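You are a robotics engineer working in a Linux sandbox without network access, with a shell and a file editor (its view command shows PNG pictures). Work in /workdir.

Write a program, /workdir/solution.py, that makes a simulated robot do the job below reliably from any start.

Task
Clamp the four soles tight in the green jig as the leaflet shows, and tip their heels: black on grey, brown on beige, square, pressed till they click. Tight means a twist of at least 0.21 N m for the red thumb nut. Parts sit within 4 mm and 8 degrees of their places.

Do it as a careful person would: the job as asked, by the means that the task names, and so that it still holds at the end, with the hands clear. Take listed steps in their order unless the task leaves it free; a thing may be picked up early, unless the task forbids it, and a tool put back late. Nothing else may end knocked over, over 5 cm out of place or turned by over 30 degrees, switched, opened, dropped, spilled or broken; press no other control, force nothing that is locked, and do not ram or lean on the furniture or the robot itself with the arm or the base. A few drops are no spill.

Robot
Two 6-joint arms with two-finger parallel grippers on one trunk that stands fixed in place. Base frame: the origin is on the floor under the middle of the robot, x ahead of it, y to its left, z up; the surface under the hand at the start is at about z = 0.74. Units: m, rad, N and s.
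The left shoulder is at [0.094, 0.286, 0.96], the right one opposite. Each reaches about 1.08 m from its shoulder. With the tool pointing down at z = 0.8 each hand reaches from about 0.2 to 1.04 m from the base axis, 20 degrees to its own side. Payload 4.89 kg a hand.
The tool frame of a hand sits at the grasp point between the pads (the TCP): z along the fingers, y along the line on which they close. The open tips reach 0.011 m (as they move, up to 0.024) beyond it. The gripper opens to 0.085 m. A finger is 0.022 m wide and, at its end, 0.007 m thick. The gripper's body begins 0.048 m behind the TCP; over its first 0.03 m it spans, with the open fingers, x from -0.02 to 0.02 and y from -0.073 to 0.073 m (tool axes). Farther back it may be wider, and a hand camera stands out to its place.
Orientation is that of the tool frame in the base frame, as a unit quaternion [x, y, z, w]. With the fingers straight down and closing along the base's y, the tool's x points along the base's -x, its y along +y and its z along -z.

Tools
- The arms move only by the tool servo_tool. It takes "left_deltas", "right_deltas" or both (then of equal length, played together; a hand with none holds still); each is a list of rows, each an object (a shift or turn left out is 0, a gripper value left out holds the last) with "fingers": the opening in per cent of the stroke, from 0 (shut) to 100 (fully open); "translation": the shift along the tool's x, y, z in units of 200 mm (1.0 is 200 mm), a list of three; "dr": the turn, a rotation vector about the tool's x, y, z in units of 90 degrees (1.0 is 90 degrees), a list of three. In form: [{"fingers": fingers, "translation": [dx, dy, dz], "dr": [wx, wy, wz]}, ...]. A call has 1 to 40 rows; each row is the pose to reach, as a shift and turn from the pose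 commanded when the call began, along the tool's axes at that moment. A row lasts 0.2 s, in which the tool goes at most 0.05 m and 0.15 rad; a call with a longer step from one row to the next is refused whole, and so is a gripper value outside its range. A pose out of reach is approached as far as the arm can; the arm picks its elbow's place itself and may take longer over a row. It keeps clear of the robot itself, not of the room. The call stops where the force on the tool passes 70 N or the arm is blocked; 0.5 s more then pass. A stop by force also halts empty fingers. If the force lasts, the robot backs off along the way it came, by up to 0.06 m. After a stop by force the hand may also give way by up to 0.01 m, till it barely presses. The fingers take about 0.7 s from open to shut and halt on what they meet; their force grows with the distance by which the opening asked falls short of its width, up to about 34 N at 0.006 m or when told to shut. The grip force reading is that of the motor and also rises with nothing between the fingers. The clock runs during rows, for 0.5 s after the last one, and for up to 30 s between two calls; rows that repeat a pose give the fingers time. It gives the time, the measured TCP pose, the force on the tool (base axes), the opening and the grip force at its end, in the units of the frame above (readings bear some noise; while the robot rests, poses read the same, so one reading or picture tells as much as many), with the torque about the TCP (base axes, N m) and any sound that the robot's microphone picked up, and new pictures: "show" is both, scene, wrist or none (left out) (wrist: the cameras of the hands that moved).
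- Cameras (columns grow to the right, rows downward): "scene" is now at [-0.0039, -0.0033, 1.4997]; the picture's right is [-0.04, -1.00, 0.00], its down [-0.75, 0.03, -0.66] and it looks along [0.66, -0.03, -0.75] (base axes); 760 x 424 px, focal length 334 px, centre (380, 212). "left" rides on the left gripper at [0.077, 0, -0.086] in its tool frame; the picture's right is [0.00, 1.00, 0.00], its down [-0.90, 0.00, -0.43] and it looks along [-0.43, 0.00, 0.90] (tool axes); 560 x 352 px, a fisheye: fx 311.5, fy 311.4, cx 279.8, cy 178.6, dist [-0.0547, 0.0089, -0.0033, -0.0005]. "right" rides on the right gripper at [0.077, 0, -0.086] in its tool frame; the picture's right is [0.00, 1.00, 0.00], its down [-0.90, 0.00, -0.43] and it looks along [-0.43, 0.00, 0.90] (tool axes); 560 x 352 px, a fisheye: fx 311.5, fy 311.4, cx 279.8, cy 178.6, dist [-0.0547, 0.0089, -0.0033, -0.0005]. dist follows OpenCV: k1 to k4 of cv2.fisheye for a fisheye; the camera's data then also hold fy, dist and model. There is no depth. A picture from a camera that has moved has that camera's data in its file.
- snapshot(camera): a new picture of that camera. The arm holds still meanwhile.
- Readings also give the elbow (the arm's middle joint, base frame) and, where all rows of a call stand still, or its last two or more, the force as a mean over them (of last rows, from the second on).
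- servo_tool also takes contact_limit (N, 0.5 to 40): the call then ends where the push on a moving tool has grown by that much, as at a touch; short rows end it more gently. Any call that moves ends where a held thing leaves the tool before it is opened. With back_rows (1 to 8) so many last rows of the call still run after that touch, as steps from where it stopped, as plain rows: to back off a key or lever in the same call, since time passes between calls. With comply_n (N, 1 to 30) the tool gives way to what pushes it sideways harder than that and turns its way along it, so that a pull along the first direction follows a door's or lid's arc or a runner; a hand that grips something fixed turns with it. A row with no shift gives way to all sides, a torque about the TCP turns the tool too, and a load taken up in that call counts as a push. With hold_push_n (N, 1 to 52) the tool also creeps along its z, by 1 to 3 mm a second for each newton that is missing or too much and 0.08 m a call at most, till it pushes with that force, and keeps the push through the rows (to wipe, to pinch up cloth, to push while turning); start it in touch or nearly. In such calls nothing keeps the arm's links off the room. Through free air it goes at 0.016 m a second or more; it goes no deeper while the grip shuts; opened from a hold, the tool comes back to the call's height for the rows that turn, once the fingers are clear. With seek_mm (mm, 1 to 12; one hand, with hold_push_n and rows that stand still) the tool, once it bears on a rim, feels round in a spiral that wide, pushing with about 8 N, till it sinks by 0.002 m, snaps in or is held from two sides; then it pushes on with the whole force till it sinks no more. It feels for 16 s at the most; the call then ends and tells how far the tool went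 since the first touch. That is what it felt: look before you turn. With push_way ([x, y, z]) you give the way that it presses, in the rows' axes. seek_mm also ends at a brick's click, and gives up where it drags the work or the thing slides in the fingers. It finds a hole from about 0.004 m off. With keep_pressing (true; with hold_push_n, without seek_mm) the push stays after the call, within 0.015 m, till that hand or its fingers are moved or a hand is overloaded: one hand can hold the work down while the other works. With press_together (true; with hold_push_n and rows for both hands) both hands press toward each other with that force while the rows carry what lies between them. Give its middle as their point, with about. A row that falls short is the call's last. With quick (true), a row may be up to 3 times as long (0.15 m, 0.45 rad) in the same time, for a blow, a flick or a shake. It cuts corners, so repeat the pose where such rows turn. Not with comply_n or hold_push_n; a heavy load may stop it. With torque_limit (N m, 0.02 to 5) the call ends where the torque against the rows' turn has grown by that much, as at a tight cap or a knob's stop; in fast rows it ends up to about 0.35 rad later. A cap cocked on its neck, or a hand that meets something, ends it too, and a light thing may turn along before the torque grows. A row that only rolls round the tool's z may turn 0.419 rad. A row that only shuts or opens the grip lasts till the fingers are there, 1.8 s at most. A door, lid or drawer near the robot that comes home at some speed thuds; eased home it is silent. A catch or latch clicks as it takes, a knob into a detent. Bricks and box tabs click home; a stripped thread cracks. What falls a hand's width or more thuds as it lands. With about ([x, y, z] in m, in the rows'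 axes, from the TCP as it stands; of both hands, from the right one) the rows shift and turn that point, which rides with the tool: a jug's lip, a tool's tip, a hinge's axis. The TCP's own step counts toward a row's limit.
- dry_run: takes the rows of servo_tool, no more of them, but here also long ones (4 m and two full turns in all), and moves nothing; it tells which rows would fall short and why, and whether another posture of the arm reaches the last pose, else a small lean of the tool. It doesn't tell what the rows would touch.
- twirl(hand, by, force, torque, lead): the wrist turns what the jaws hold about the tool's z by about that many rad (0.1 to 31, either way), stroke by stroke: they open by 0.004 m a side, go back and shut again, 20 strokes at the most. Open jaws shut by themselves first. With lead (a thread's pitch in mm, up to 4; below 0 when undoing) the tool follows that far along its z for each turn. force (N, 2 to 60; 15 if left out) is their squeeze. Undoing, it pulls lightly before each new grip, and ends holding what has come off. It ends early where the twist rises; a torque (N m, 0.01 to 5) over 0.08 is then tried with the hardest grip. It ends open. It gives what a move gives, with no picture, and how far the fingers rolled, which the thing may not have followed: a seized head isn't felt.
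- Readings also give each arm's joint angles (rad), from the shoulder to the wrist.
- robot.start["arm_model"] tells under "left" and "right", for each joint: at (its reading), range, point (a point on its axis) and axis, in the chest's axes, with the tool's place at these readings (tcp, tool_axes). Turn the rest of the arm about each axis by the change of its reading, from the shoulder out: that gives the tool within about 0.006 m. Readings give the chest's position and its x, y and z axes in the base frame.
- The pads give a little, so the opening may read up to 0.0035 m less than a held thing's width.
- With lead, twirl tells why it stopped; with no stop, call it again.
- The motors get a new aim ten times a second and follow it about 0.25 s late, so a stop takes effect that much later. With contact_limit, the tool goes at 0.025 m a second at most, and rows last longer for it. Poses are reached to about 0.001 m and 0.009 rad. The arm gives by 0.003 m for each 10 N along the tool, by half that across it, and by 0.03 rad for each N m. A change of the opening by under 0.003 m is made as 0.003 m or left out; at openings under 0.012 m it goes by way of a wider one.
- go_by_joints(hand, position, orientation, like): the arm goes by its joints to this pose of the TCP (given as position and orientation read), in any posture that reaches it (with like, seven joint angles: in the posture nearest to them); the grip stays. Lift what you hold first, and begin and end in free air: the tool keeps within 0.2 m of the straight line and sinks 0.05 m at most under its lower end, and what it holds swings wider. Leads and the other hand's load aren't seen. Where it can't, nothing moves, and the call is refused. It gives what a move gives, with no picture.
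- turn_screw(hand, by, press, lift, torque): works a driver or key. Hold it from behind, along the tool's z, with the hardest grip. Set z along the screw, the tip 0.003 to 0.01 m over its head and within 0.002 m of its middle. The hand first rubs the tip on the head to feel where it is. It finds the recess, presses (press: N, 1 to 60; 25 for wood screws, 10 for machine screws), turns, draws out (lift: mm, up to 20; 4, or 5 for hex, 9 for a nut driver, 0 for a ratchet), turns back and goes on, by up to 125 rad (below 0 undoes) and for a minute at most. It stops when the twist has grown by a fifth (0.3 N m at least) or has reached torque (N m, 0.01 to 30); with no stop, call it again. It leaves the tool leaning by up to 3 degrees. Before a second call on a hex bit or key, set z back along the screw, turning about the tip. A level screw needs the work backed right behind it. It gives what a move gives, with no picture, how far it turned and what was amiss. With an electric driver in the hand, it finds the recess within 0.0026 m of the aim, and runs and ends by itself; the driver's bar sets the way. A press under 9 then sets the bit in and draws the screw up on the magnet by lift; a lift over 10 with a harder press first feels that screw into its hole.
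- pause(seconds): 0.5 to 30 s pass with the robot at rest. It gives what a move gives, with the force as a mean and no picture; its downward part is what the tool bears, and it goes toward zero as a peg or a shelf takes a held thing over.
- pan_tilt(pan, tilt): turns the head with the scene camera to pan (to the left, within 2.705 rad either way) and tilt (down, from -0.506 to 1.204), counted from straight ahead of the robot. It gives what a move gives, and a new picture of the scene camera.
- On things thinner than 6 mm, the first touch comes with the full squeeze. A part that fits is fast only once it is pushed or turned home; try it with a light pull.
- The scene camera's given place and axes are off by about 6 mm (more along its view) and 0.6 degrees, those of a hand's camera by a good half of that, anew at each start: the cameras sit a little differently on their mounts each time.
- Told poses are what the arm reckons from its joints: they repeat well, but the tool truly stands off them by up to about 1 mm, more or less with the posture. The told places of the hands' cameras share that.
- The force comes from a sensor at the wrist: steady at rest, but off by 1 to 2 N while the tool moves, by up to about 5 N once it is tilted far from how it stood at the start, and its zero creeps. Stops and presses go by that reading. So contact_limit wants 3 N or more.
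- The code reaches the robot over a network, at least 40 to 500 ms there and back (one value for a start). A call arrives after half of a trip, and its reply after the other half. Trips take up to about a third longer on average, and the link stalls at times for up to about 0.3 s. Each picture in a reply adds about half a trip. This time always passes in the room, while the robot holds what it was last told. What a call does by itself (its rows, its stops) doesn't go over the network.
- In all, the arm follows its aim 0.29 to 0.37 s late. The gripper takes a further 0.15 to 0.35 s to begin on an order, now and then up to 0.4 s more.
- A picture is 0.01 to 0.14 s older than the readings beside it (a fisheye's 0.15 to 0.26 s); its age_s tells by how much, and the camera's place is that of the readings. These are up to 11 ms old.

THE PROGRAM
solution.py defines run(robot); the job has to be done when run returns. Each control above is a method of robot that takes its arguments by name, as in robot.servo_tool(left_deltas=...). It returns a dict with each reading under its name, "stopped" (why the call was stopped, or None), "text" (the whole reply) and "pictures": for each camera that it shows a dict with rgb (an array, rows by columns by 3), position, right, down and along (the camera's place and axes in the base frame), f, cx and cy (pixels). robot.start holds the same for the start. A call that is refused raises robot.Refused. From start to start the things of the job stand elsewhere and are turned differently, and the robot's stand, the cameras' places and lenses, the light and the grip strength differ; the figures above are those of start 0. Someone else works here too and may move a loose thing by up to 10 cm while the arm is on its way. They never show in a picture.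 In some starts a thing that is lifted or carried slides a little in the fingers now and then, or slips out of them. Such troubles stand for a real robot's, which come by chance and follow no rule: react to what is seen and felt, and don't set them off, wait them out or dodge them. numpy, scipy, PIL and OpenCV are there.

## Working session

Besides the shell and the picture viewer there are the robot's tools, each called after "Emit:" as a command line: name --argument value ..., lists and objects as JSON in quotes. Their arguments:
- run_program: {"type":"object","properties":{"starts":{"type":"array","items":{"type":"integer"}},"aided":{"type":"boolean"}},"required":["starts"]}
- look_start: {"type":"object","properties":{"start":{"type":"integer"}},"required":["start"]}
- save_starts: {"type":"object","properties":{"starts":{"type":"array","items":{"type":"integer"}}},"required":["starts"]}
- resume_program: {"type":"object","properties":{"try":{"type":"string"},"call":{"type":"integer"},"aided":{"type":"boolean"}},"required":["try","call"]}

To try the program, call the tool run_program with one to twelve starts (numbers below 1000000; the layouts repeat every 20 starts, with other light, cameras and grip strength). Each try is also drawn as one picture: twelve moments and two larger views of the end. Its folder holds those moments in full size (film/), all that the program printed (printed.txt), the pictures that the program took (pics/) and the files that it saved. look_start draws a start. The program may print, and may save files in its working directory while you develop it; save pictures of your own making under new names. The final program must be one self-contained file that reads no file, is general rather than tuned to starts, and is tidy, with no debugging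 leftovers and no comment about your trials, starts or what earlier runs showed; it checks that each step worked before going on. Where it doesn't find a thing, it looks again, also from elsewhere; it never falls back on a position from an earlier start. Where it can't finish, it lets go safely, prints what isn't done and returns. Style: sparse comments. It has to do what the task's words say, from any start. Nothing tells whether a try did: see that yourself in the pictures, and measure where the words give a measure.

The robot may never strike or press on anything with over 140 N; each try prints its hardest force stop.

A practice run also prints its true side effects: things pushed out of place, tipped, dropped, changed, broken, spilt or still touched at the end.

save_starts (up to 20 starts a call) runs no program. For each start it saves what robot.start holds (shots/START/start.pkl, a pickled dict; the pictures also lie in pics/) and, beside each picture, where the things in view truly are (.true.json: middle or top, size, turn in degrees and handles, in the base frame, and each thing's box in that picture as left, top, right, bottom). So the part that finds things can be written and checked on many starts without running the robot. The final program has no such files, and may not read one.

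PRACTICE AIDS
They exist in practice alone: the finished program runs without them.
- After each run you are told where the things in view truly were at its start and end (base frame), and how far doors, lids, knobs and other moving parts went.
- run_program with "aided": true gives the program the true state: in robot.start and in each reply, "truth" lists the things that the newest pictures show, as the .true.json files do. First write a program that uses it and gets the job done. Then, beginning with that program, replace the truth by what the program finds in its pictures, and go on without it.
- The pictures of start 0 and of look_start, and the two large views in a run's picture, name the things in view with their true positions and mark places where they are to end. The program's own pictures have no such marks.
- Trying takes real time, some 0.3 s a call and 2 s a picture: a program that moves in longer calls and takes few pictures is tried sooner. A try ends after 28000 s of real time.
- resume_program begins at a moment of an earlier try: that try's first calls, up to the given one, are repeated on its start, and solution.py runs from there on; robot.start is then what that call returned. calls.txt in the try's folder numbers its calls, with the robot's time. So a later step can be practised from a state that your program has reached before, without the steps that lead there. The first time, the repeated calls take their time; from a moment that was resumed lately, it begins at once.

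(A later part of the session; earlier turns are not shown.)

View /workdir/v/m.png

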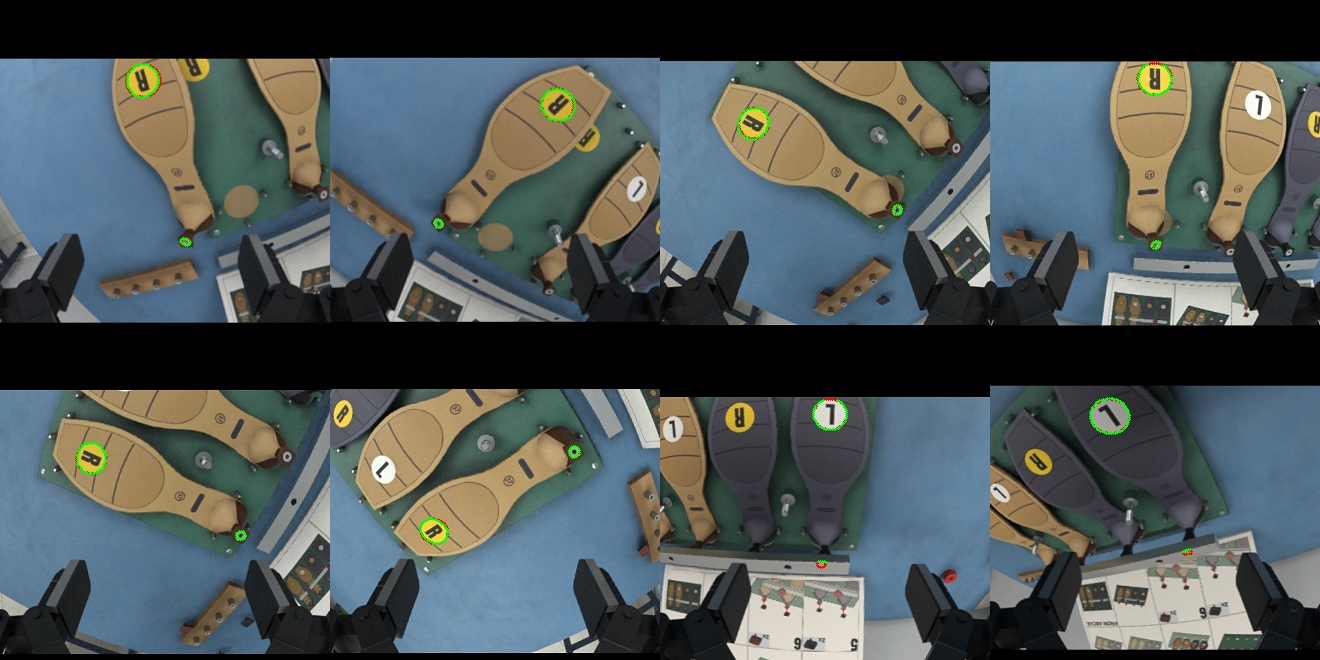

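```bash
cd /workdir && wc -l src/*.py && cat src/a_base.py src/a_models.py src/b_view.py
```

```text
  129 src/a_base.py
  246 src/a_models.py
  106 src/b_view.py
  136 src/c_fit.py
   92 src/c_search.py
  155 src/d_arm.py
   64 src/e_terrain.py
  252 src/f_bench.py
  125 src/g_hands.py
  264 src/h_job.py
 1569 total
"""Clamp four soles in the green jig and tip their heels, as the leaflet shows."""
import collections
import contextlib
import functools
import itertools
import math

import cv2
import numpy as np
from scipy.spatial.transform import Rotation

TABLE = 0.74
UP = np.array([0.0, 0.0, 1.0])
FULL_OPENING = 0.085


class Trouble(Exception):
    """A step went wrong; it is looked at afresh and tried again."""


# ---------------------------------------------------------------- geometry

def turned(vector):
    return cv2.Rodrigues(np.asarray(vector, float))[0]


def turn_of(matrix):
    return Rotation.from_matrix(matrix[:3, :3]).as_rotvec()


def rigid(turn, place):
    pose = np.eye(4)
    pose[:3, :3], pose[:3, 3] = turn, place
    return pose


def placed(place, yaw=0.0, pitch=0.0, roll=0.0):
    return rigid(turned([0, 0, yaw]) @ turned([0, pitch, 0]) @ turned([roll, 0, 0]), place)


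def shifted(pose, by):
    return rigid(pose[:3, :3], pose[:3, 3] + by)


def inverse(pose):
    return rigid(pose[:3, :3].T, -pose[:3, :3].T @ pose[:3, 3])


def apply(pose, points):
    return np.asarray(points, float) @ pose[:3, :3].T + pose[:3, 3]


def heading(pose):
    return math.atan2(pose[1, 0], pose[0, 0])


def tilt(pose):
    return math.acos(np.clip(pose[2, 2], -1, 1))


def wrapped(angle, period=2 * math.pi):
    return (angle + period / 2) % period - period / 2


def apart(a, b):
    return math.hypot(a[0] - b[0], a[1] - b[1])


def box(x, y, z):
    return np.array(list(itertools.product(x, y, z)), float)


def circle(centre, radius, count=16):
    angles = np.arange(count) * 2 * math.pi / count
    return centre + radius * np.stack([np.cos(angles), np.sin(angles), 0 * angles], 1)


def cylinder(x, y, radius, z, count=16):
    return np.vstack([circle(np.array([x, y, level]), radius, count) for level in z])


def skin(corners, spacing):
    """Points on the faces of the box round these corners."""
    ticks = [np.linspace(low, high, math.ceil((high - low) / spacing) + 1)
             for low, high in zip(corners.min(0), corners.max(0))]
    points = np.stack(np.meshgrid(*ticks), -1).reshape(-1, 3)
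    return points[((points == corners.min(0)) | (points == corners.max(0))).any(1)]


def overlap(solids, others):
    """Whether two sets of solids share ground, seen from above."""
    hulls = [[cv2.convexHull(np.float32(solid[:, :2] * 1000)) for solid in group] for group in (solids, others)]
    return any(cv2.intersectConvexConvex(*pair)[0] > 1 for pair in itertools.product(*hulls))


DOWN = placed([0, 0, 0], pitch=math.pi)


def tool_pose(place, yaw=0.0, pitch=0.0, roll=0.0):
    """Fingers down; at yaw 0 the camera is on the robot's side, and a positive pitch lowers it."""
    return placed(place, yaw, -pitch, roll) @ DOWN


def tool_angles(pose):
    return Rotation.from_matrix((pose @ DOWN)[:3, :3]).as_euler("ZYX") * [1, -1, 1]


def finger_reach(opening):
    """How far the finger ends stand beyond the grasp point."""
    return math.sqrt(0.05749 ** 2 - (opening / 2 - 0.0055) ** 2) - 0.033


def finger_solids(opening):
    inner, end = opening / 2, finger_reach(opening)
    finger = [box((-0.011, 0.011), (inner, inner + 0.007), (end - 0.007, end)),
              box((-0.011, 0.011), (inner, inner + 0.012), (end - 0.04, end - 0.007)),
              box((-0.016, 0.016), (inner, inner + 0.032), (end - 0.062, end - 0.04)),
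              box((-0.02, 0.02), (0.04, 0.06), (-0.095, end - 0.062)),
              box((-0.012, 0.012), (0.06, 0.073), (-0.095, end - 0.08))]
    return finger + [solid * [1, -1, 1] for solid in finger] + [box((-0.02, 0.02), (-0.045, 0.045), (-0.1, -0.048))]


@functools.lru_cache(maxsize=64)
def hand_points(opening):
    """Points all over the hand, its wrist and its camera, in the tool's frame."""
    solids = finger_solids(opening) + [box((-0.057, -0.036), (-0.018, 0.018), (-0.122, -0.082)),
                                       box((0.04, 0.099), (-0.02, 0.02), (-0.12, -0.08))]
    wrist = cylinder(0, 0, 0.04, np.arange(-0.29, -0.095, 0.01), 24)
    return np.vstack([wrist] + [skin(solid, min(0.01, max(0.003, np.ptp(solid, axis=0).min() / 3))) for solid in solids])


# ---------------------------------------------------------------- the kit
# The jig's frame lies on its plate between the studs, x toward the heels.

PLATE = box((-0.172, 0.103), (-0.19, 0.19), (-0.012, 0))
JIG_TOP = TABLE + 0.012
SLOTS = (0.1425, 0.0475, -0.0475, -0.1425)
STUDS = (0.095, -0.095)
JIG_SOLIDS = ([PLATE, box((-0.171, -0.142), (-0.185, 0.185), (0, 0.011))]
              + [cylinder(x, slot + y, 0.004, (0, 0.011))
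                 for slot in SLOTS for x, y in ((0.058, 0.03), (0.058, -0.03), (0.092, 0))]
              + [cylinder(0, y, radius, (0, top)) for y in STUDS for radius, top in ((0.009, 0.012), (0.004, 0.042))])
JIG_MARKS = ([(cylinder(0.0618, slot, 0.023, [0], 32), "tan") for slot in SLOTS]
             + [(cylinder(-0.109, slot, 0.017, [0], 32), colour) for slot, colour in zip(SLOTS, ("white", "yellow") * 2)])
RING = np.array([0.1056, 0, 0.0457])
LABEL = np.array([-0.0702, 0, 0.016])
SOLE_WIDTHS = ((-0.121, 0.021), (-0.09, 0.033), (-0.07, 0.039), (-0.045, 0.043), (-0.02, 0.041), (0.0, 0.033),
               (0.025, 0.023), (0.05, 0.022), (0.09, 0.025), (0.11, 0.021), (0.125, 0.009))


class Thing:
    """A loose thing.

    solids: what to keep clear of. marks: outlines and colours that a top view shows, sought at these yaws and levels.
    parts: what is fitted to the pictures, the pose giving by about the leeway; a true fit has at least this support.
    frame: the jig's pose as the arm that last saw the thing reckons it. seen: measured closely and left alone since.
    """
    cell, yaws, levels = 0.004, [0.0], [TABLE]
    leeway, support = (0.002, 0.002, 0.002, 0.0, 0.0, 0.1), 0.6

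    def __init__(self, name):
        self.name, self.pose, self.frame = name, None, None
        self.seen = self.fast = False

    @property
    def place(self):
        return self.pose[:3, 3]

    def standing(self):
        return [] if self.pose is None else [apply(self.pose, solid) for solid in self.solids]

    def belongs(self, in_jig):
        return True

    def parts_at(self, pose):
        return self.parts

    def guesses(self, pose):
        return [(pose, self.leeway)]


class Part(Thing):
    """A thing that goes to a seat in the jig, in any of its turns, and rests up to `proud` above it till made fast.

    The pads close on the point, their ends one of the depths below it; held, it reads between the widths.
    """
    point, rolls, distance, partings = np.zeros(3), [0.0], 0.14, None
    turns, proud, play, slant, askew = [0.0], 0.0, 0.003, 0.025, 0.09
    touch, pace, graze, shy = 5, 0.002, 4, 0.0035

    def __init__(self, name, seat=None):
        super().__init__(name)
        self.seat, self.failed_grasps = seat, []

    def off_seat(self, pose=None):
        return inverse(self.frame @ self.seat) @ (self.pose if pose is None else pose)

    def over_seat(self, pose):
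        return self.frame is not None and self.seat is not None and math.hypot(*self.off_seat(pose)[:2, 3]) < 0.006

    def sits(self):
        """Whether it is believed to be in its seat."""
        if self.pose is None or not self.over_seat(self.pose):
            return False
        off = self.off_seat()
        square = min(abs(wrapped(heading(off) - turn)) for turn in self.turns) < self.askew
        return square and tilt(off) < self.slant and math.hypot(*off[:2, 3]) < self.play and -0.004 < off[2, 3] < self.proud + 0.004

    def upright(self):
        return tilt(self.pose) < 0.3

    def grip_axes(self):
        return [self.pose[:3, 1], -self.pose[:3, 1]]

    def leans(self):
        return 0.0, 0.15, -0.15, 0.3, -0.3, 0.45

    def ways_down(self, hold):
        """Pitches of the tool for setting it down, each with a cost."""
        return [(-lean_of(hold), 0.0)]


def lean_of(hold):
    """How far a held thing is tipped about the closing line while the fingers point down."""
    return math.atan2(hold[0, 2], -hold[2, 2])


class Sole(Part):
    """Its frame lies under its middle, x toward the heel."""
    yaws, levels = np.radians(np.arange(0, 360, 4)), [TABLE + 0.004, JIG_TOP + 0.01]
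    leeway, support = (0.002, 0.002, 0.002, 0.003, 0.015, 0.03), 0.7
    solids = [np.vstack([box([x], (-width, width), (0, top)) for x, width in SOLE_WIDTHS[first:last]])
              for first, last, top in ((0, 6, 0.017), (5, 7, 0.016), (6, 8, 0.012), (7, 11, 0.01))]
    solids += [cylinder(0.1, 0, 0.023, (0, 0.026)), box((0.097, 0.114), (-0.0085, 0.0085), (0, RING[2]))]
    room = [box((-0.14, 0.02), (-0.052, 0.052), [0]), box((0.005, 0.053), (-0.06, 0.06), [0]), box((0, 0.143), (-0.035, 0.035), [0])]
    depths, openings, partings, width, widths = (0.0045, 0.002), (0.078, 0.068), (0.06,), 0.036, (0.028, 0.056)

    def __init__(self, hand, colour, slot):
        super().__init__(f"{hand} {colour} sole", placed([-0.0387, slot, 0]))
        self.point = np.array([0.029, 0.0016 if hand == "left" else -0.0016, 0.008])
        label = circle(LABEL, 0.017, 32), "white" if hand == "left" else "yellow"
        self.parts = [label, (circle(RING, 0.00535), "steel")]
        rim = [(x, side * width, 0.016) for side in (1, -1) for x, width in SOLE_WIDTHS[:9][::side]]
        self.marks = [(np.array(rim), colour), label]

    def guesses(self, pose):
        level = placed(pose[:3, 3], heading(pose))
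        return [(pose, self.leeway)] + [(level @ placed(LABEL, yaw, pitch) @ placed(-LABEL), self.leeway)
                                        for pitch in (0, -0.06, 0.06) for yaw in np.radians([0, 3, -3, 6, -6])]


class Bar(Part):
    yaws, levels = np.radians(np.arange(0, 180, 2)), [TABLE + 0.01, JIG_TOP + 0.025]
    leeway, support = (0.002, 0.002, 0.002, 0.003, 0.03, 0.05), 0.62
    solids = [box((-0.175, 0.175), (-0.012, 0.012), (-0.007, 0.007))]
    room = [box((-0.18, 0.18), (-0.016, 0.016), [0]), box((-0.02, 0.02), (-0.034, 0.034), [0])]
    marks = [(solids[0][1::2], "steel")]
    parts = marks + [(cylinder(x, 0, 0.0045, [0.0062]), "hole") for x in STUDS]
    depths, rolls, turns = (0.005, 0.002, -0.001), (0.0, 0.12, -0.12), (0.0, math.pi)
    openings, width, widths = (0.036, 0.031), 0.024, (0.01, 0.027)

    def __init__(self):
        super().__init__("clamp bar", placed([0, 0, 0.021], math.pi / 2))

    def parts_at(self, pose):
        return self.marks if self.over_seat(pose) else self.parts

    def guesses(self, pose):
        if self.over_seat(pose):
            return [(pose, (0.0, *self.leeway[1:]))]
        return [(pose @ placed([x, 0, 0]), self.leeway) for x in (0, 0.005, -0.005, 0.01, -0.01, 0.015, -0.015)]


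class Small(Part):
    """A flat head on a stem, which may topple and lie at one of the rests; its frame lies in the middle of the head."""
    cell, distance, play, slant, pace, graze = 0.002, 0.075, 0.004, 0.33, 0.001, 1.5
    room = [box((-0.04, 0.04), (-0.04, 0.04), [0])]

    def guesses(self, pose):
        yaw = heading(pose) if abs(pose[2, 2]) > 0.9 else 0.0
        return [(placed(pose[:3, 3], yaw + more), (0.002, 0.002, 0.002, lean, lean, 0.3))
                for lean in (0.0, 0.1)[:1 + self.over_seat(pose)] for more in self.yaws]

    def grip_axes(self):
        axes = [side * self.pose[:3, axis] for axis in (0, 1) for side in (1, -1)]
        return [axis for axis in axes if abs(axis[2]) < 0.72]

    def leans(self):
        return super().leans() + (() if self.upright() else (-0.5, -0.65, -0.8, -0.95, -1.1))

    def ways_down(self, hold):
        rests = [side * rest for rest in self.rests for side in (1, -1) if rest < tilt(self.pose) + 0.3]
        return [(wrapped(rest - lean_of(hold)), 3 * abs(rest)) for rest in [0.0] + rests]


class Nut(Small):
    levels, rests = TABLE + np.array([0.011, 0.025, 0.04, 0.055]), [math.pi / 2, math.pi]
    solids = [cylinder(0, 0, 0.0148, (-0.0056, 0.0062), 24), cylinder(0, 0, 0.008, (-0.0126, 0))]
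    parts = [(cylinder(0, 0, 0.0148, (-0.0052, 0.0062), 32), "red")]
    marks = [(cylinder(0, 0, 0.013, [0.005]), "red")]
    depths, openings, width, widths = (0.0085, 0.006, 0.004), (0.044, 0.037), 0.029, (0.026, 0.032)
    turns, proud, askew, touch = np.radians(np.arange(0, 360, 30)), 0.007, math.pi, 4

    def __init__(self, stud):
        super().__init__("red nut", placed([0, stud, 0.0408]))
        self.twists = 0

    def grip_axes(self):
        across = np.cross(UP, self.pose[:3, 2])
        if np.linalg.norm(across) < 0.3:
            return list(circle(np.zeros(3), 1, 12))
        return [side * across / np.linalg.norm(across) for side in (1, -1)]

    def stem_shows(self, view, pose):
        """How well the picture bears out the hub's end and the hole's mouth."""
        def redness(height, radius):
            ring = apply(pose, circle(height * UP, radius))
            return likeness(view.sample(view.tones, view.project(ring)[None]), "red").mean()

        facing = pose[:3, 2] @ view.toward(pose[:3, 3])
        mouth = 0.0062 if facing < 0 else -0.0126
        return redness(-0.0116, 0.007) + abs(facing) * (redness(mouth, 0.0052) - redness(mouth, 0.003))


class Tip(Small):
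    yaws, levels = np.radians([0, 30, 60]), TABLE + np.array([0.004, 0.015, 0.027, 0.04])
    support, rests = 0.52, [0.98, 1.45, math.pi / 2, math.pi]
    solids = [np.vstack([box((-x, x), (-y, y), (-0.0024, 0.0024)) for x, y in ((0.0089, 0.008), (0.008, 0.0089))]),
              cylinder(0, 0, 0.0015, (-0.0142, 0), 8)]
    depths, openings, width, widths = (0.0055, 0.004, 0.0025, 0.001), (0.028, 0.023), 0.018, (0.0155, 0.02)
    turns, proud, askew, touch, shy = np.radians([0, 90, 180, 270]), 0.0055, 0.11, 3, 0.002

    def __init__(self, colour):
        super().__init__(f"{colour} tip")
        head = np.vstack([box((-x, x), (-y, y), (-0.001, 0.0022)) for x, y in ((0.0087, 0.0077), (0.0077, 0.0087))])
        self.parts, self.marks = [(head, colour)], [(cylinder(0, 0, 0.007, [0.002]), colour + "ish")]

    def stem_shows(self, view, pose):
        """How clearly the picture shows the peg as a streak; behind the head it needn't."""
        ray = view.toward(pose[:3, 3])
        across = np.cross(pose[:3, 2], ray)
        peg = apply(pose, np.linspace(-0.004, -0.012, 9)[:, None] * UP)
        lines = peg[:, None] + np.linspace(-0.0045, 0.0045, 19)[:, None] * across / np.linalg.norm(across)
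        profile = view.sample(view.tones, view.project(lines)).mean(0)
        left, right = profile[6:13] - profile[:7], profile[6:13] - profile[12:]
        streak = np.linalg.norm(np.minimum(np.abs(left), np.abs(right)) * (left * right > 0), axis=1).max()
        return max(streak, 0.1) if pose[:3, 2] @ ray < -0.7 else streak


class Holder(Thing):
    yaws = np.radians(np.arange(0, 180, 5))
    support = 0.5
    solids = [box((-0.08, 0.08), (-0.02, 0.02), (0, 0.012))]
    solids += [cylinder(x, 0, 0.0054, (0, 0.026)) for x in (-0.054, -0.018, 0.018, 0.054)]
    marks = [(solids[0], "beige")]
    parts = marks + [(socket[16:], "steel") for socket in solids[1:]]


class Leaflet(Thing):
    """It stands behind the jig, so far to the side; its frame lies in the middle of its front foot."""
    yaws = np.radians(np.arange(-30, 31, 2))
    leeway, support = (0.003, 0.0, 0.0, 0.0, 0.0, 0.03), 0.3
    solids = [box((0.193 * part, 0.2), (-0.21, 0.21), (0, 0.265 * (part + 0.0125))) for part in np.arange(0, 1, 0.0125)]
    marks = [(box((0, 0.04), (-0.21, 0.21), [0.002]), "steel")]
    parts = [(np.vstack([box([0], (-0.21, 0.21), [0]), box([0.03], (-0.21, 0.21), [0.041])]), "steel")]

    def __init__(self, name, aside):
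        super().__init__(name)
        self.aside = aside

    def belongs(self, in_jig):
        return in_jig[0, 3] > 0.148 and self.aside[0] <= abs(in_jig[1, 3]) < self.aside[1]

    def guesses(self, pose):
        return [(pose @ placed([x, 0, 0]), self.leeway) for x in (0, 0.007, -0.007)]


# ---------------------------------------------------------------- cameras

# Mean and spread of log(red / green), log(blue / green) and log brightness, the last against the table's.
COLOURS = {
    "table": ((-0.27, 0.19, 0.0), (0.13, 0.1, 1.1)),
    "jig": ((-0.35, -0.10, -0.15), (0.17, 0.09, 0.9)),
    "white": ((0.0, -0.02, 0.65), (0.1, 0.09, 0.45)),
    "yellow": ((0.16, -1.1, 0.25), (0.17, 0.55, 0.5)),
    "tan": ((0.16, -0.32, 0.05), (0.1, 0.11, 0.55)),
    "beige": ((0.22, -0.36, 0.05), (0.1, 0.13, 0.7)),
    "grey": ((0.02, 0.12, -0.3), (0.09, 0.07, 0.5)),
    "steel": ((0.0, 0.0, 0.3), (0.09, 0.08, 0.6)),
    "black": ((0.01, 0.05, -0.85), (0.12, 0.1, 0.7)),
    "brown": ((0.45, -0.27, -0.5), (0.18, 0.18, 0.7)),
    "blackish": ((-0.05, 0.05, -0.96), (0.21, 0.11, 0.72)),
    "brownish": ((0.4, -0.21, -0.55), (0.23, 0.25, 0.6)),
    "red": ((1.1, -0.1, -0.5), (0.5, 0.25, 0.9)),
    "hole": ((0.0, 0.05, -1.5), (0.3, 0.3, 1.2)),
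}


def likeness(tones, colour):
    mean, spread = np.array(COLOURS[colour], np.float32)
    return 1 / (1 + (((tones - mean) / spread) ** 2).sum(-1) ** 3)


def tones_of(rgb):
    """The picture's log colours, freed of the cast and exposure that the table and jig show."""
    red, green, blue = np.moveaxis(np.log(cv2.GaussianBlur(rgb, (0, 0), 0.8) + 4), -1, 0)
    tones = np.stack([red - green, blue - green, (red + green + blue) / 3], -1)
    off = np.vstack([tones[::4, ::4].reshape(-1, 3) - COLOURS[name][0] for name in ("table", "jig")])
    cast = np.zeros(3)
    for width in (0.14, 0.1, 0.07):
        near = np.linalg.norm((off - cast)[:, :2], axis=1) < width
        cast = np.median(off[near], 0) if near.any() else cast
    return (tones - cast).astype(np.float32)


def picture_axes(picture):
    u, _, vt = np.linalg.svd(np.array([picture["right"], picture["down"], picture["along"]], float).T)
    return u @ vt


class Lens:
    """Where a hand's camera sits: a shift from the grasp point and a small turn, in the camera's axes."""

    def __init__(self, picture, grasp_point):
        self.told = np.r_[(picture["position"] - np.array(grasp_point)) @ picture_axes(picture), 0, 0, 0]
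        self.mount = self.told.copy()


class View:
    def __init__(self, picture, lens=None, tool=None, opening=0.0):
        self.rgb = picture["rgb"].astype(np.float32)
        self.tones = tones_of(self.rgb)
        self.focus = np.array([picture["f"], picture.get("fy", picture["f"])])
        self.centre = np.array([picture["cx"], picture["cy"]])
        self.bend = picture.get("dist")
        self.told = rigid(picture_axes(picture), picture["position"] if lens is None else tool[:3, 3])
        self.lens, self.tool, self.opening = lens, tool, opening
        self.place()
        self.mask_hand()

    def place(self):
        mount = np.zeros(6) if self.lens is None else self.lens.mount
        self.pose = self.told @ rigid(turned(mount[3:]), mount[:3])
        self.eye = self.pose[:3, 3]

    def mask_hand(self):
        """Marks the pixels that the hand leaves open."""
        hidden = np.zeros(self.rgb.shape[:2], np.uint8)
        for solid in finger_solids(self.opening) if self.lens else ():
            cv2.fillConvexPoly(hidden, cv2.convexHull(self.project(apply(self.tool, skin(solid, 0.02))).astype(np.int32)), 1)
        self.open = 1 - cv2.dilate(hidden, np.ones((9, 9))).astype(np.float32)

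    def bent(self, angle):
        return np.polyval([*self.bend[::-1], 1], angle * angle)

    def project(self, points):
        local = (np.asarray(points, float) - self.eye) @ self.pose[:3, :3]
        if self.bend is None:
            scale = 1 / np.maximum(local[..., 2], 1e-6)
        else:
            across = np.hypot(local[..., 0], local[..., 1]) + 1e-12
            angle = np.minimum(np.arctan2(across, local[..., 2]), 1.4)
            scale = angle * self.bent(angle) / across
        return self.centre + self.focus * local[..., :2] * scale[..., None]

    def grain(self):
        """For each pixel, the form that tells how clearly an edge runs across a given normal."""
        dx, dy = (cv2.Sobel(self.tones, -1, *order, scale=1 / 8) for order in ((1, 0), (0, 1)))
        form = np.stack([(dx * dx).sum(-1), 2 * (dx * dy).sum(-1), (dy * dy).sum(-1)], -1)
        return form / (form[..., :1] + form[..., 2:] + 0.0016) * self.open[..., None]

    def toward(self, point):
        return (point - self.eye) / np.linalg.norm(point - self.eye)

    def shows(self, points):
        return self.sample(self.open, self.project(points)[None])[0]

    def sample(self, layer, pixels):
        pixels = np.clip(pixels, -9, 9999).astype(np.float32)
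        return cv2.remap(layer, pixels[..., 0], pixels[..., 1], cv2.INTER_LINEAR)
```

```bash
cd /workdir && cat src/c_fit.py src/c_search.py
```

```text
# ---------------------------------------------------------------- fitting shapes to pictures

def outline(view, pose, solid):
    """Points along the outline of a convex solid, in its own frame, with their pixels and outward normals."""
    rays = apply(pose, solid) - view.eye
    toward = rays.mean(0) / np.linalg.norm(rays.mean(0))
    flat = rays @ np.linalg.svd(toward[None])[2][1:].T / np.maximum(rays @ toward, 1e-4)[:, None]
    corners = solid[cv2.convexHull(flat.astype(np.float32) * 1000, returnPoints=False)[:, 0]]
    corners = np.vstack([corners, corners[:1]])
    run = np.r_[0, np.linalg.norm(np.diff(view.project(apply(pose, corners)), axis=0), axis=1).cumsum()]
    count = int(np.clip(run[-1] / 2.5, 12, 150))
    at = (np.arange(count) + 0.5) / count * run[-1]
    points, ahead = (np.stack([np.interp(at + step, run, axis) for axis in corners.T], 1) for step in (0, 0.05))
    pixels = view.project(apply(pose, points))
    normals = (view.project(apply(pose, ahead)) - pixels)[:, ::-1] * [1, -1]
    normals /= np.linalg.norm(normals, axis=1, keepdims=True) + 1e-12
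    return points, pixels, normals * np.sign(((pixels - pixels.mean(0)) * normals).sum())


class Edges:
    """Where a view shows the rim of a solid's colour, within reach (pixels) of its outline."""

    def __init__(self, view, pose, solid, colour, reach):
        points, pixels, normals = outline(view, pose, solid)
        steps = np.arange(-reach - 2, reach + 2.1, 0.5)
        lines = pixels[:, None] + steps[:, None] * normals[:, None]
        seen = view.sample(view.open, lines).min(1) > 0.9
        along = normals[:, None, ::-1] * [1, -1]
        rgb = sum(view.sample(view.rgb, lines + shift * along) for shift in (-1, 0, 1)) / 3
        alike = likeness(view.sample(view.tones, lines), colour)
        slope = np.linalg.norm(rgb[:, 5:-3] - rgb[:, 3:-5], axis=-1)
        rim = alike[:, :-8] - alike[:, 8:]
        best = (slope * (rim + 0.1 * alike[:, :-8])).argmax(1)
        rows = np.arange(len(best))
        near = np.abs(np.arange(slope.shape[1]) - best[:, None]) <= 3
        weight = near * np.maximum(slope - 0.6 * slope[rows, best, None], 0) + 1e-9
        found = seen & (rim[rows, best] > 0.25)
        self.view, self.tried = view, seen.sum()
        self.points, self.normals = points[found], normals[found]
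        self.offsets = ((pixels * normals).sum(1) + weight @ steps[4:-4] / weight.sum(1))[found]

    def misses(self, pose):
        return (self.view.project(apply(pose, self.points)) * self.normals).sum(1) - self.offsets


def nudged(pose, change):
    return pose @ rigid(turned(change[3:]), change[:3])


def solve(misses, leeway, scale):
    """The change, held within about the leeway, that makes the misses least; far misses count little."""
    change = np.zeros(len(leeway))
    for _ in range(5):
        now = misses(change * leeway)
        slopes = np.stack([(misses((change + 1e-3 * unit) * leeway) - now) / 1e-3 if free else 0 * now
                           for unit, free in zip(np.eye(len(leeway)), leeway)], 1)
        weighted = slopes.T / (1 + (now / scale) ** 2)
        change -= np.linalg.solve(weighted @ slopes + np.eye(len(leeway)), weighted @ now + change)
    return change * leeway


def fit(views, pose, parts, leeway, reaches=(6, 3, 2)):
    """Moves the pose till the parts' outlines lie on the pictures' edges; also gives the share that do."""
    for reach in reaches:
        edges = [[Edges(view, pose, solid, colour, reach) for view in views] for solid, colour in parts]
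        found = [(index, edge) for index, part in enumerate(edges) for edge in part if len(edge.points)]
        if not found:
            return pose, 0.0

        def misses(change):
            moved, swell = nudged(pose, change[:6]), change[6:]
            return np.concatenate([edge.misses(moved) + swell[index] for index, edge in found])

        pose = nudged(pose, solve(misses, np.r_[leeway, [0.2] * len(parts)], reach / 4)[:6])
    return pose, np.mean([support(part, pose) for part in edges])


def support(edges, pose):
    good = sum((1 / (1 + edge.misses(pose) ** 4)).sum() for edge in edges)
    return good / max(sum(edge.tried for edge in edges), 10)


def slide(views, pose, solids, step, count):
    """Shifts two joined solids on a grid till their silhouette lies best on edges of any colour; gives how well, too."""
    shifts = step * np.stack(np.meshgrid(*[np.arange(-count, count + 1)] * 3), -1).reshape(-1, 3)
    scores = 0
    for view in views:
        rims = [outline(view, pose, solid)[1:] for solid in solids]
        outer = [((pixels[:, None] - others) * normals).sum(-1).max(1) > 0.5 for (pixels, _), (others, normals) in zip(rims, rims[::-1])]
        pixels, normals = (np.vstack(values)[np.concatenate(outer)] for values in zip(*rims))
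        moves = view.project(pose[:3, 3] + shifts) - view.project(pose[:3, 3])
        reach = np.abs(moves).max() + 0.01
        half = int(np.clip(reach / 1.2, 3, 15))
        grid = np.stack(np.meshgrid(*[np.linspace(-reach, reach, 2 * half + 1)] * 2), -1).reshape(-1, 1, 2)
        weights = np.float32(normals[:, [0, 0, 1]] * normals[:, [0, 1, 1]] / len(normals))
        chart = view.sample(view.grain, grid + pixels).reshape(2 * half + 1, 2 * half + 1, -1) @ weights.ravel()
        scores = scores + view.sample(chart, (moves / reach + 1)[None] * half)[0] / len(views)
    return shifted(pose, shifts[scores.argmax()]), scores.max()


def tumble(views, place, solids):
    """The pose of a small thing that may lie any way up near this place, with how well its silhouette shows."""
    rough = [slide(views, placed(place, *np.radians([yaw, pitch])), solids, 0.0012, 7)
             for pitch in (0, 30, 56, 90, 124, 150, 180) for yaw in range(0, 360 if pitch % 180 else 90, 15)]
    fine = []
    for pose, _ in sorted(rough, key=lambda found: -found[1])[:4]:
        best = slide(views, pose, solids, 0.0004, 3)
        for angle, axis, side in itertools.product((0.16, 0.08, 0.04), np.eye(3), (1, -1)):
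            other = slide(views, best[0] @ rigid(turned(side * angle * axis), 0), solids, 0.0004, 3)
            best = max(best, other, key=lambda found: found[1])
        fine.append(best)
    return max(fine, key=lambda found: found[1])


def calibrate(views, jig):
    """Finds the camera's seat on the hand and the jig's pose together, from the marks on the jig."""
    lens = views[0].lens
    leeway = np.array([0.003, 0.003, 0.003, 0.005, 0.005, 0.005, 0.01, 0.01, 0, 0, 0, 0.03])
    for reach in (20, 12, 6, 3, 2):
        edges = [Edges(view, jig, solid, colour, reach) for view in views for solid, colour in JIG_MARKS]
        mount = lens.mount

        def misses(change):
            lens.mount = mount + change[:6]
            for view in views:
                view.place()
            return np.concatenate([edge.misses(nudged(jig, change[6:])) for edge in edges])

        change = solve(misses, leeway, reach / 4)
        misses(change)
        jig = nudged(jig, change[6:])
    for view in views:
        view.mask_hand()
    return jig, support(edges, jig)


# ---------------------------------------------------------------- searching

class Plan:
    """Views laid over each other as a map of the table between two corners."""

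    def __init__(self, views, low, high, cell):
        self.views, self.low, self.cell, self.laid = views, np.array(low[:2]), cell, {}
        self.xs, self.ys = (np.arange(low[axis], high[axis], cell) for axis in (0, 1))

    def grid(self, height):
        return np.stack(np.broadcast_arrays(self.xs[:, None], self.ys, height), -1)

    def lay(self, height):
        """For each view, its tones at this height and how much they count."""
        if height not in self.laid:
            grid = self.grid(height)
            self.laid = {height: []}
            for view in self.views:
                pixels = view.project(grid)
                weight = view.sample(view.open, pixels) / ((grid - view.eye) ** 2).sum(-1) ** 2
                self.laid[height].append((view.sample(view.tones, pixels), weight.astype(np.float32)))
        return self.laid[height]

    def layer(self, colour, height, doubt=1e-3):
        """How like the colour the views are; where they weigh little against the doubt, it fades."""
        laid = self.lay(height)
        return sum(likeness(tones, colour) * weight for tones, weight in laid) / (sum(weight for _, weight in laid) + doubt)

    def bare(self, height):
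        """Where some view shows table or jig through this height, and where any view reaches."""
        laid = self.lay(height)
        bare = [(likeness(tones, "table") + likeness(tones, "jig") > 0.5) & (weight > 1) for tones, weight in laid]
        return np.any(bare, 0), np.any([weight > 1 for _, weight in laid], 0)

    def table_top(self, frame):
        """The corners of the rectangle, square to the frame, round the largest patch of table and jig."""
        mask = self.layer("table", TABLE) + self.layer("jig", TABLE) > 0.5
        mask = cv2.morphologyEx(mask.astype(np.uint8), cv2.MORPH_OPEN, np.ones((5, 5)))
        patches = cv2.connectedComponents(cv2.dilate(mask, np.ones((11, 11))))[1] * mask
        points = apply(inverse(frame), self.grid(0)[patches == np.bincount(patches.ravel())[1:].argmax() + 1])
        return np.float32(apply(frame, box(*np.percentile(points, [0.1, 99.9], 0).T[:2], [0]))[[0, 1, 3, 2], :2])

    def strips(self, mask, top):
        """The mask as solids of this height."""
        steps = np.argwhere(np.diff(mask, axis=1, prepend=False, append=False)).reshape(-1, 4)
        return [box(self.low[0] + self.cell * (row + np.array([-0.5, 0.5])),
                    self.low[1] + self.cell * (np.array([first, last]) - 0.5), [top]) for row, first, _, last in steps]

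    def stencil(self, corners, yaw):
        """Weighs what lies inside the outline against a band round it."""
        if len(np.unique(corners[:, 2])) > 1 or len(corners) == 4:
            corners = corners[cv2.convexHull(corners[:, :2].astype(np.float32), returnPoints=False)[:, 0]]
        corners = apply(placed([0, 0, 0], yaw), corners)[:, 1::-1] / self.cell
        half = int(np.abs(corners).max()) + 5
        inside = np.zeros((2 * half + 1,) * 2, np.float32)
        cv2.fillPoly(inside, [np.rint((corners + half) * 16).astype(np.int32)], 1, shift=4)
        band = cv2.dilate(inside, np.ones((7, 7))) - inside
        return inside / inside.sum() - 0.7 * band / band.sum()

    def matches(self, marks, yaws, levels, least, allowed=None):
        """Poses at which the marks show, best first."""
        best = np.zeros((len(self.xs), len(self.ys)), np.float32)
        how, doubt = np.zeros(best.shape + (2,)), 20 if self.views[0].lens else 1e-3
        for level in levels:
            layers = [self.layer(colour, level + corners[:, 2].max(), doubt) for corners, colour in marks]
            for yaw in yaws:
                score = np.min([cv2.filter2D(layer, -1, self.stencil(corners, yaw), borderType=cv2.BORDER_CONSTANT)
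                                for layer, (corners, _) in zip(layers, marks)], 0)
                how[score > best + 1e-3] = level, yaw
                best = np.maximum(best, score)
        peaks = np.argwhere((best == cv2.dilate(best, np.ones((11, 11)))) & (best > least))
        found = [(placed([self.xs[i], self.ys[j], how[i, j, 0]], how[i, j, 1]), best[i, j]) for i, j in peaks]
        found = [(pose, score) for pose, score in found if allowed is None or allowed(pose)]
        return sorted(found, key=lambda match: -match[1])[:12]


def middles(thing, pose):
    return apply(pose, [solid.mean(0) for solid, _ in thing.parts_at(pose)])


def locate(views, thing, pose):
    """The best fit of the thing near this pose, with its support."""
    best = pose, thing.leeway, 0.0
    for guess, leeway in thing.guesses(pose):
        found, share = fit(views, guess, thing.parts_at(guess), leeway)
        if share > best[2] + 0.02:
            best = found, leeway, share
        if share > 0.8:
            break
    return fit(views, best[0], thing.parts_at(best[0]), best[1], (2, 2))
```

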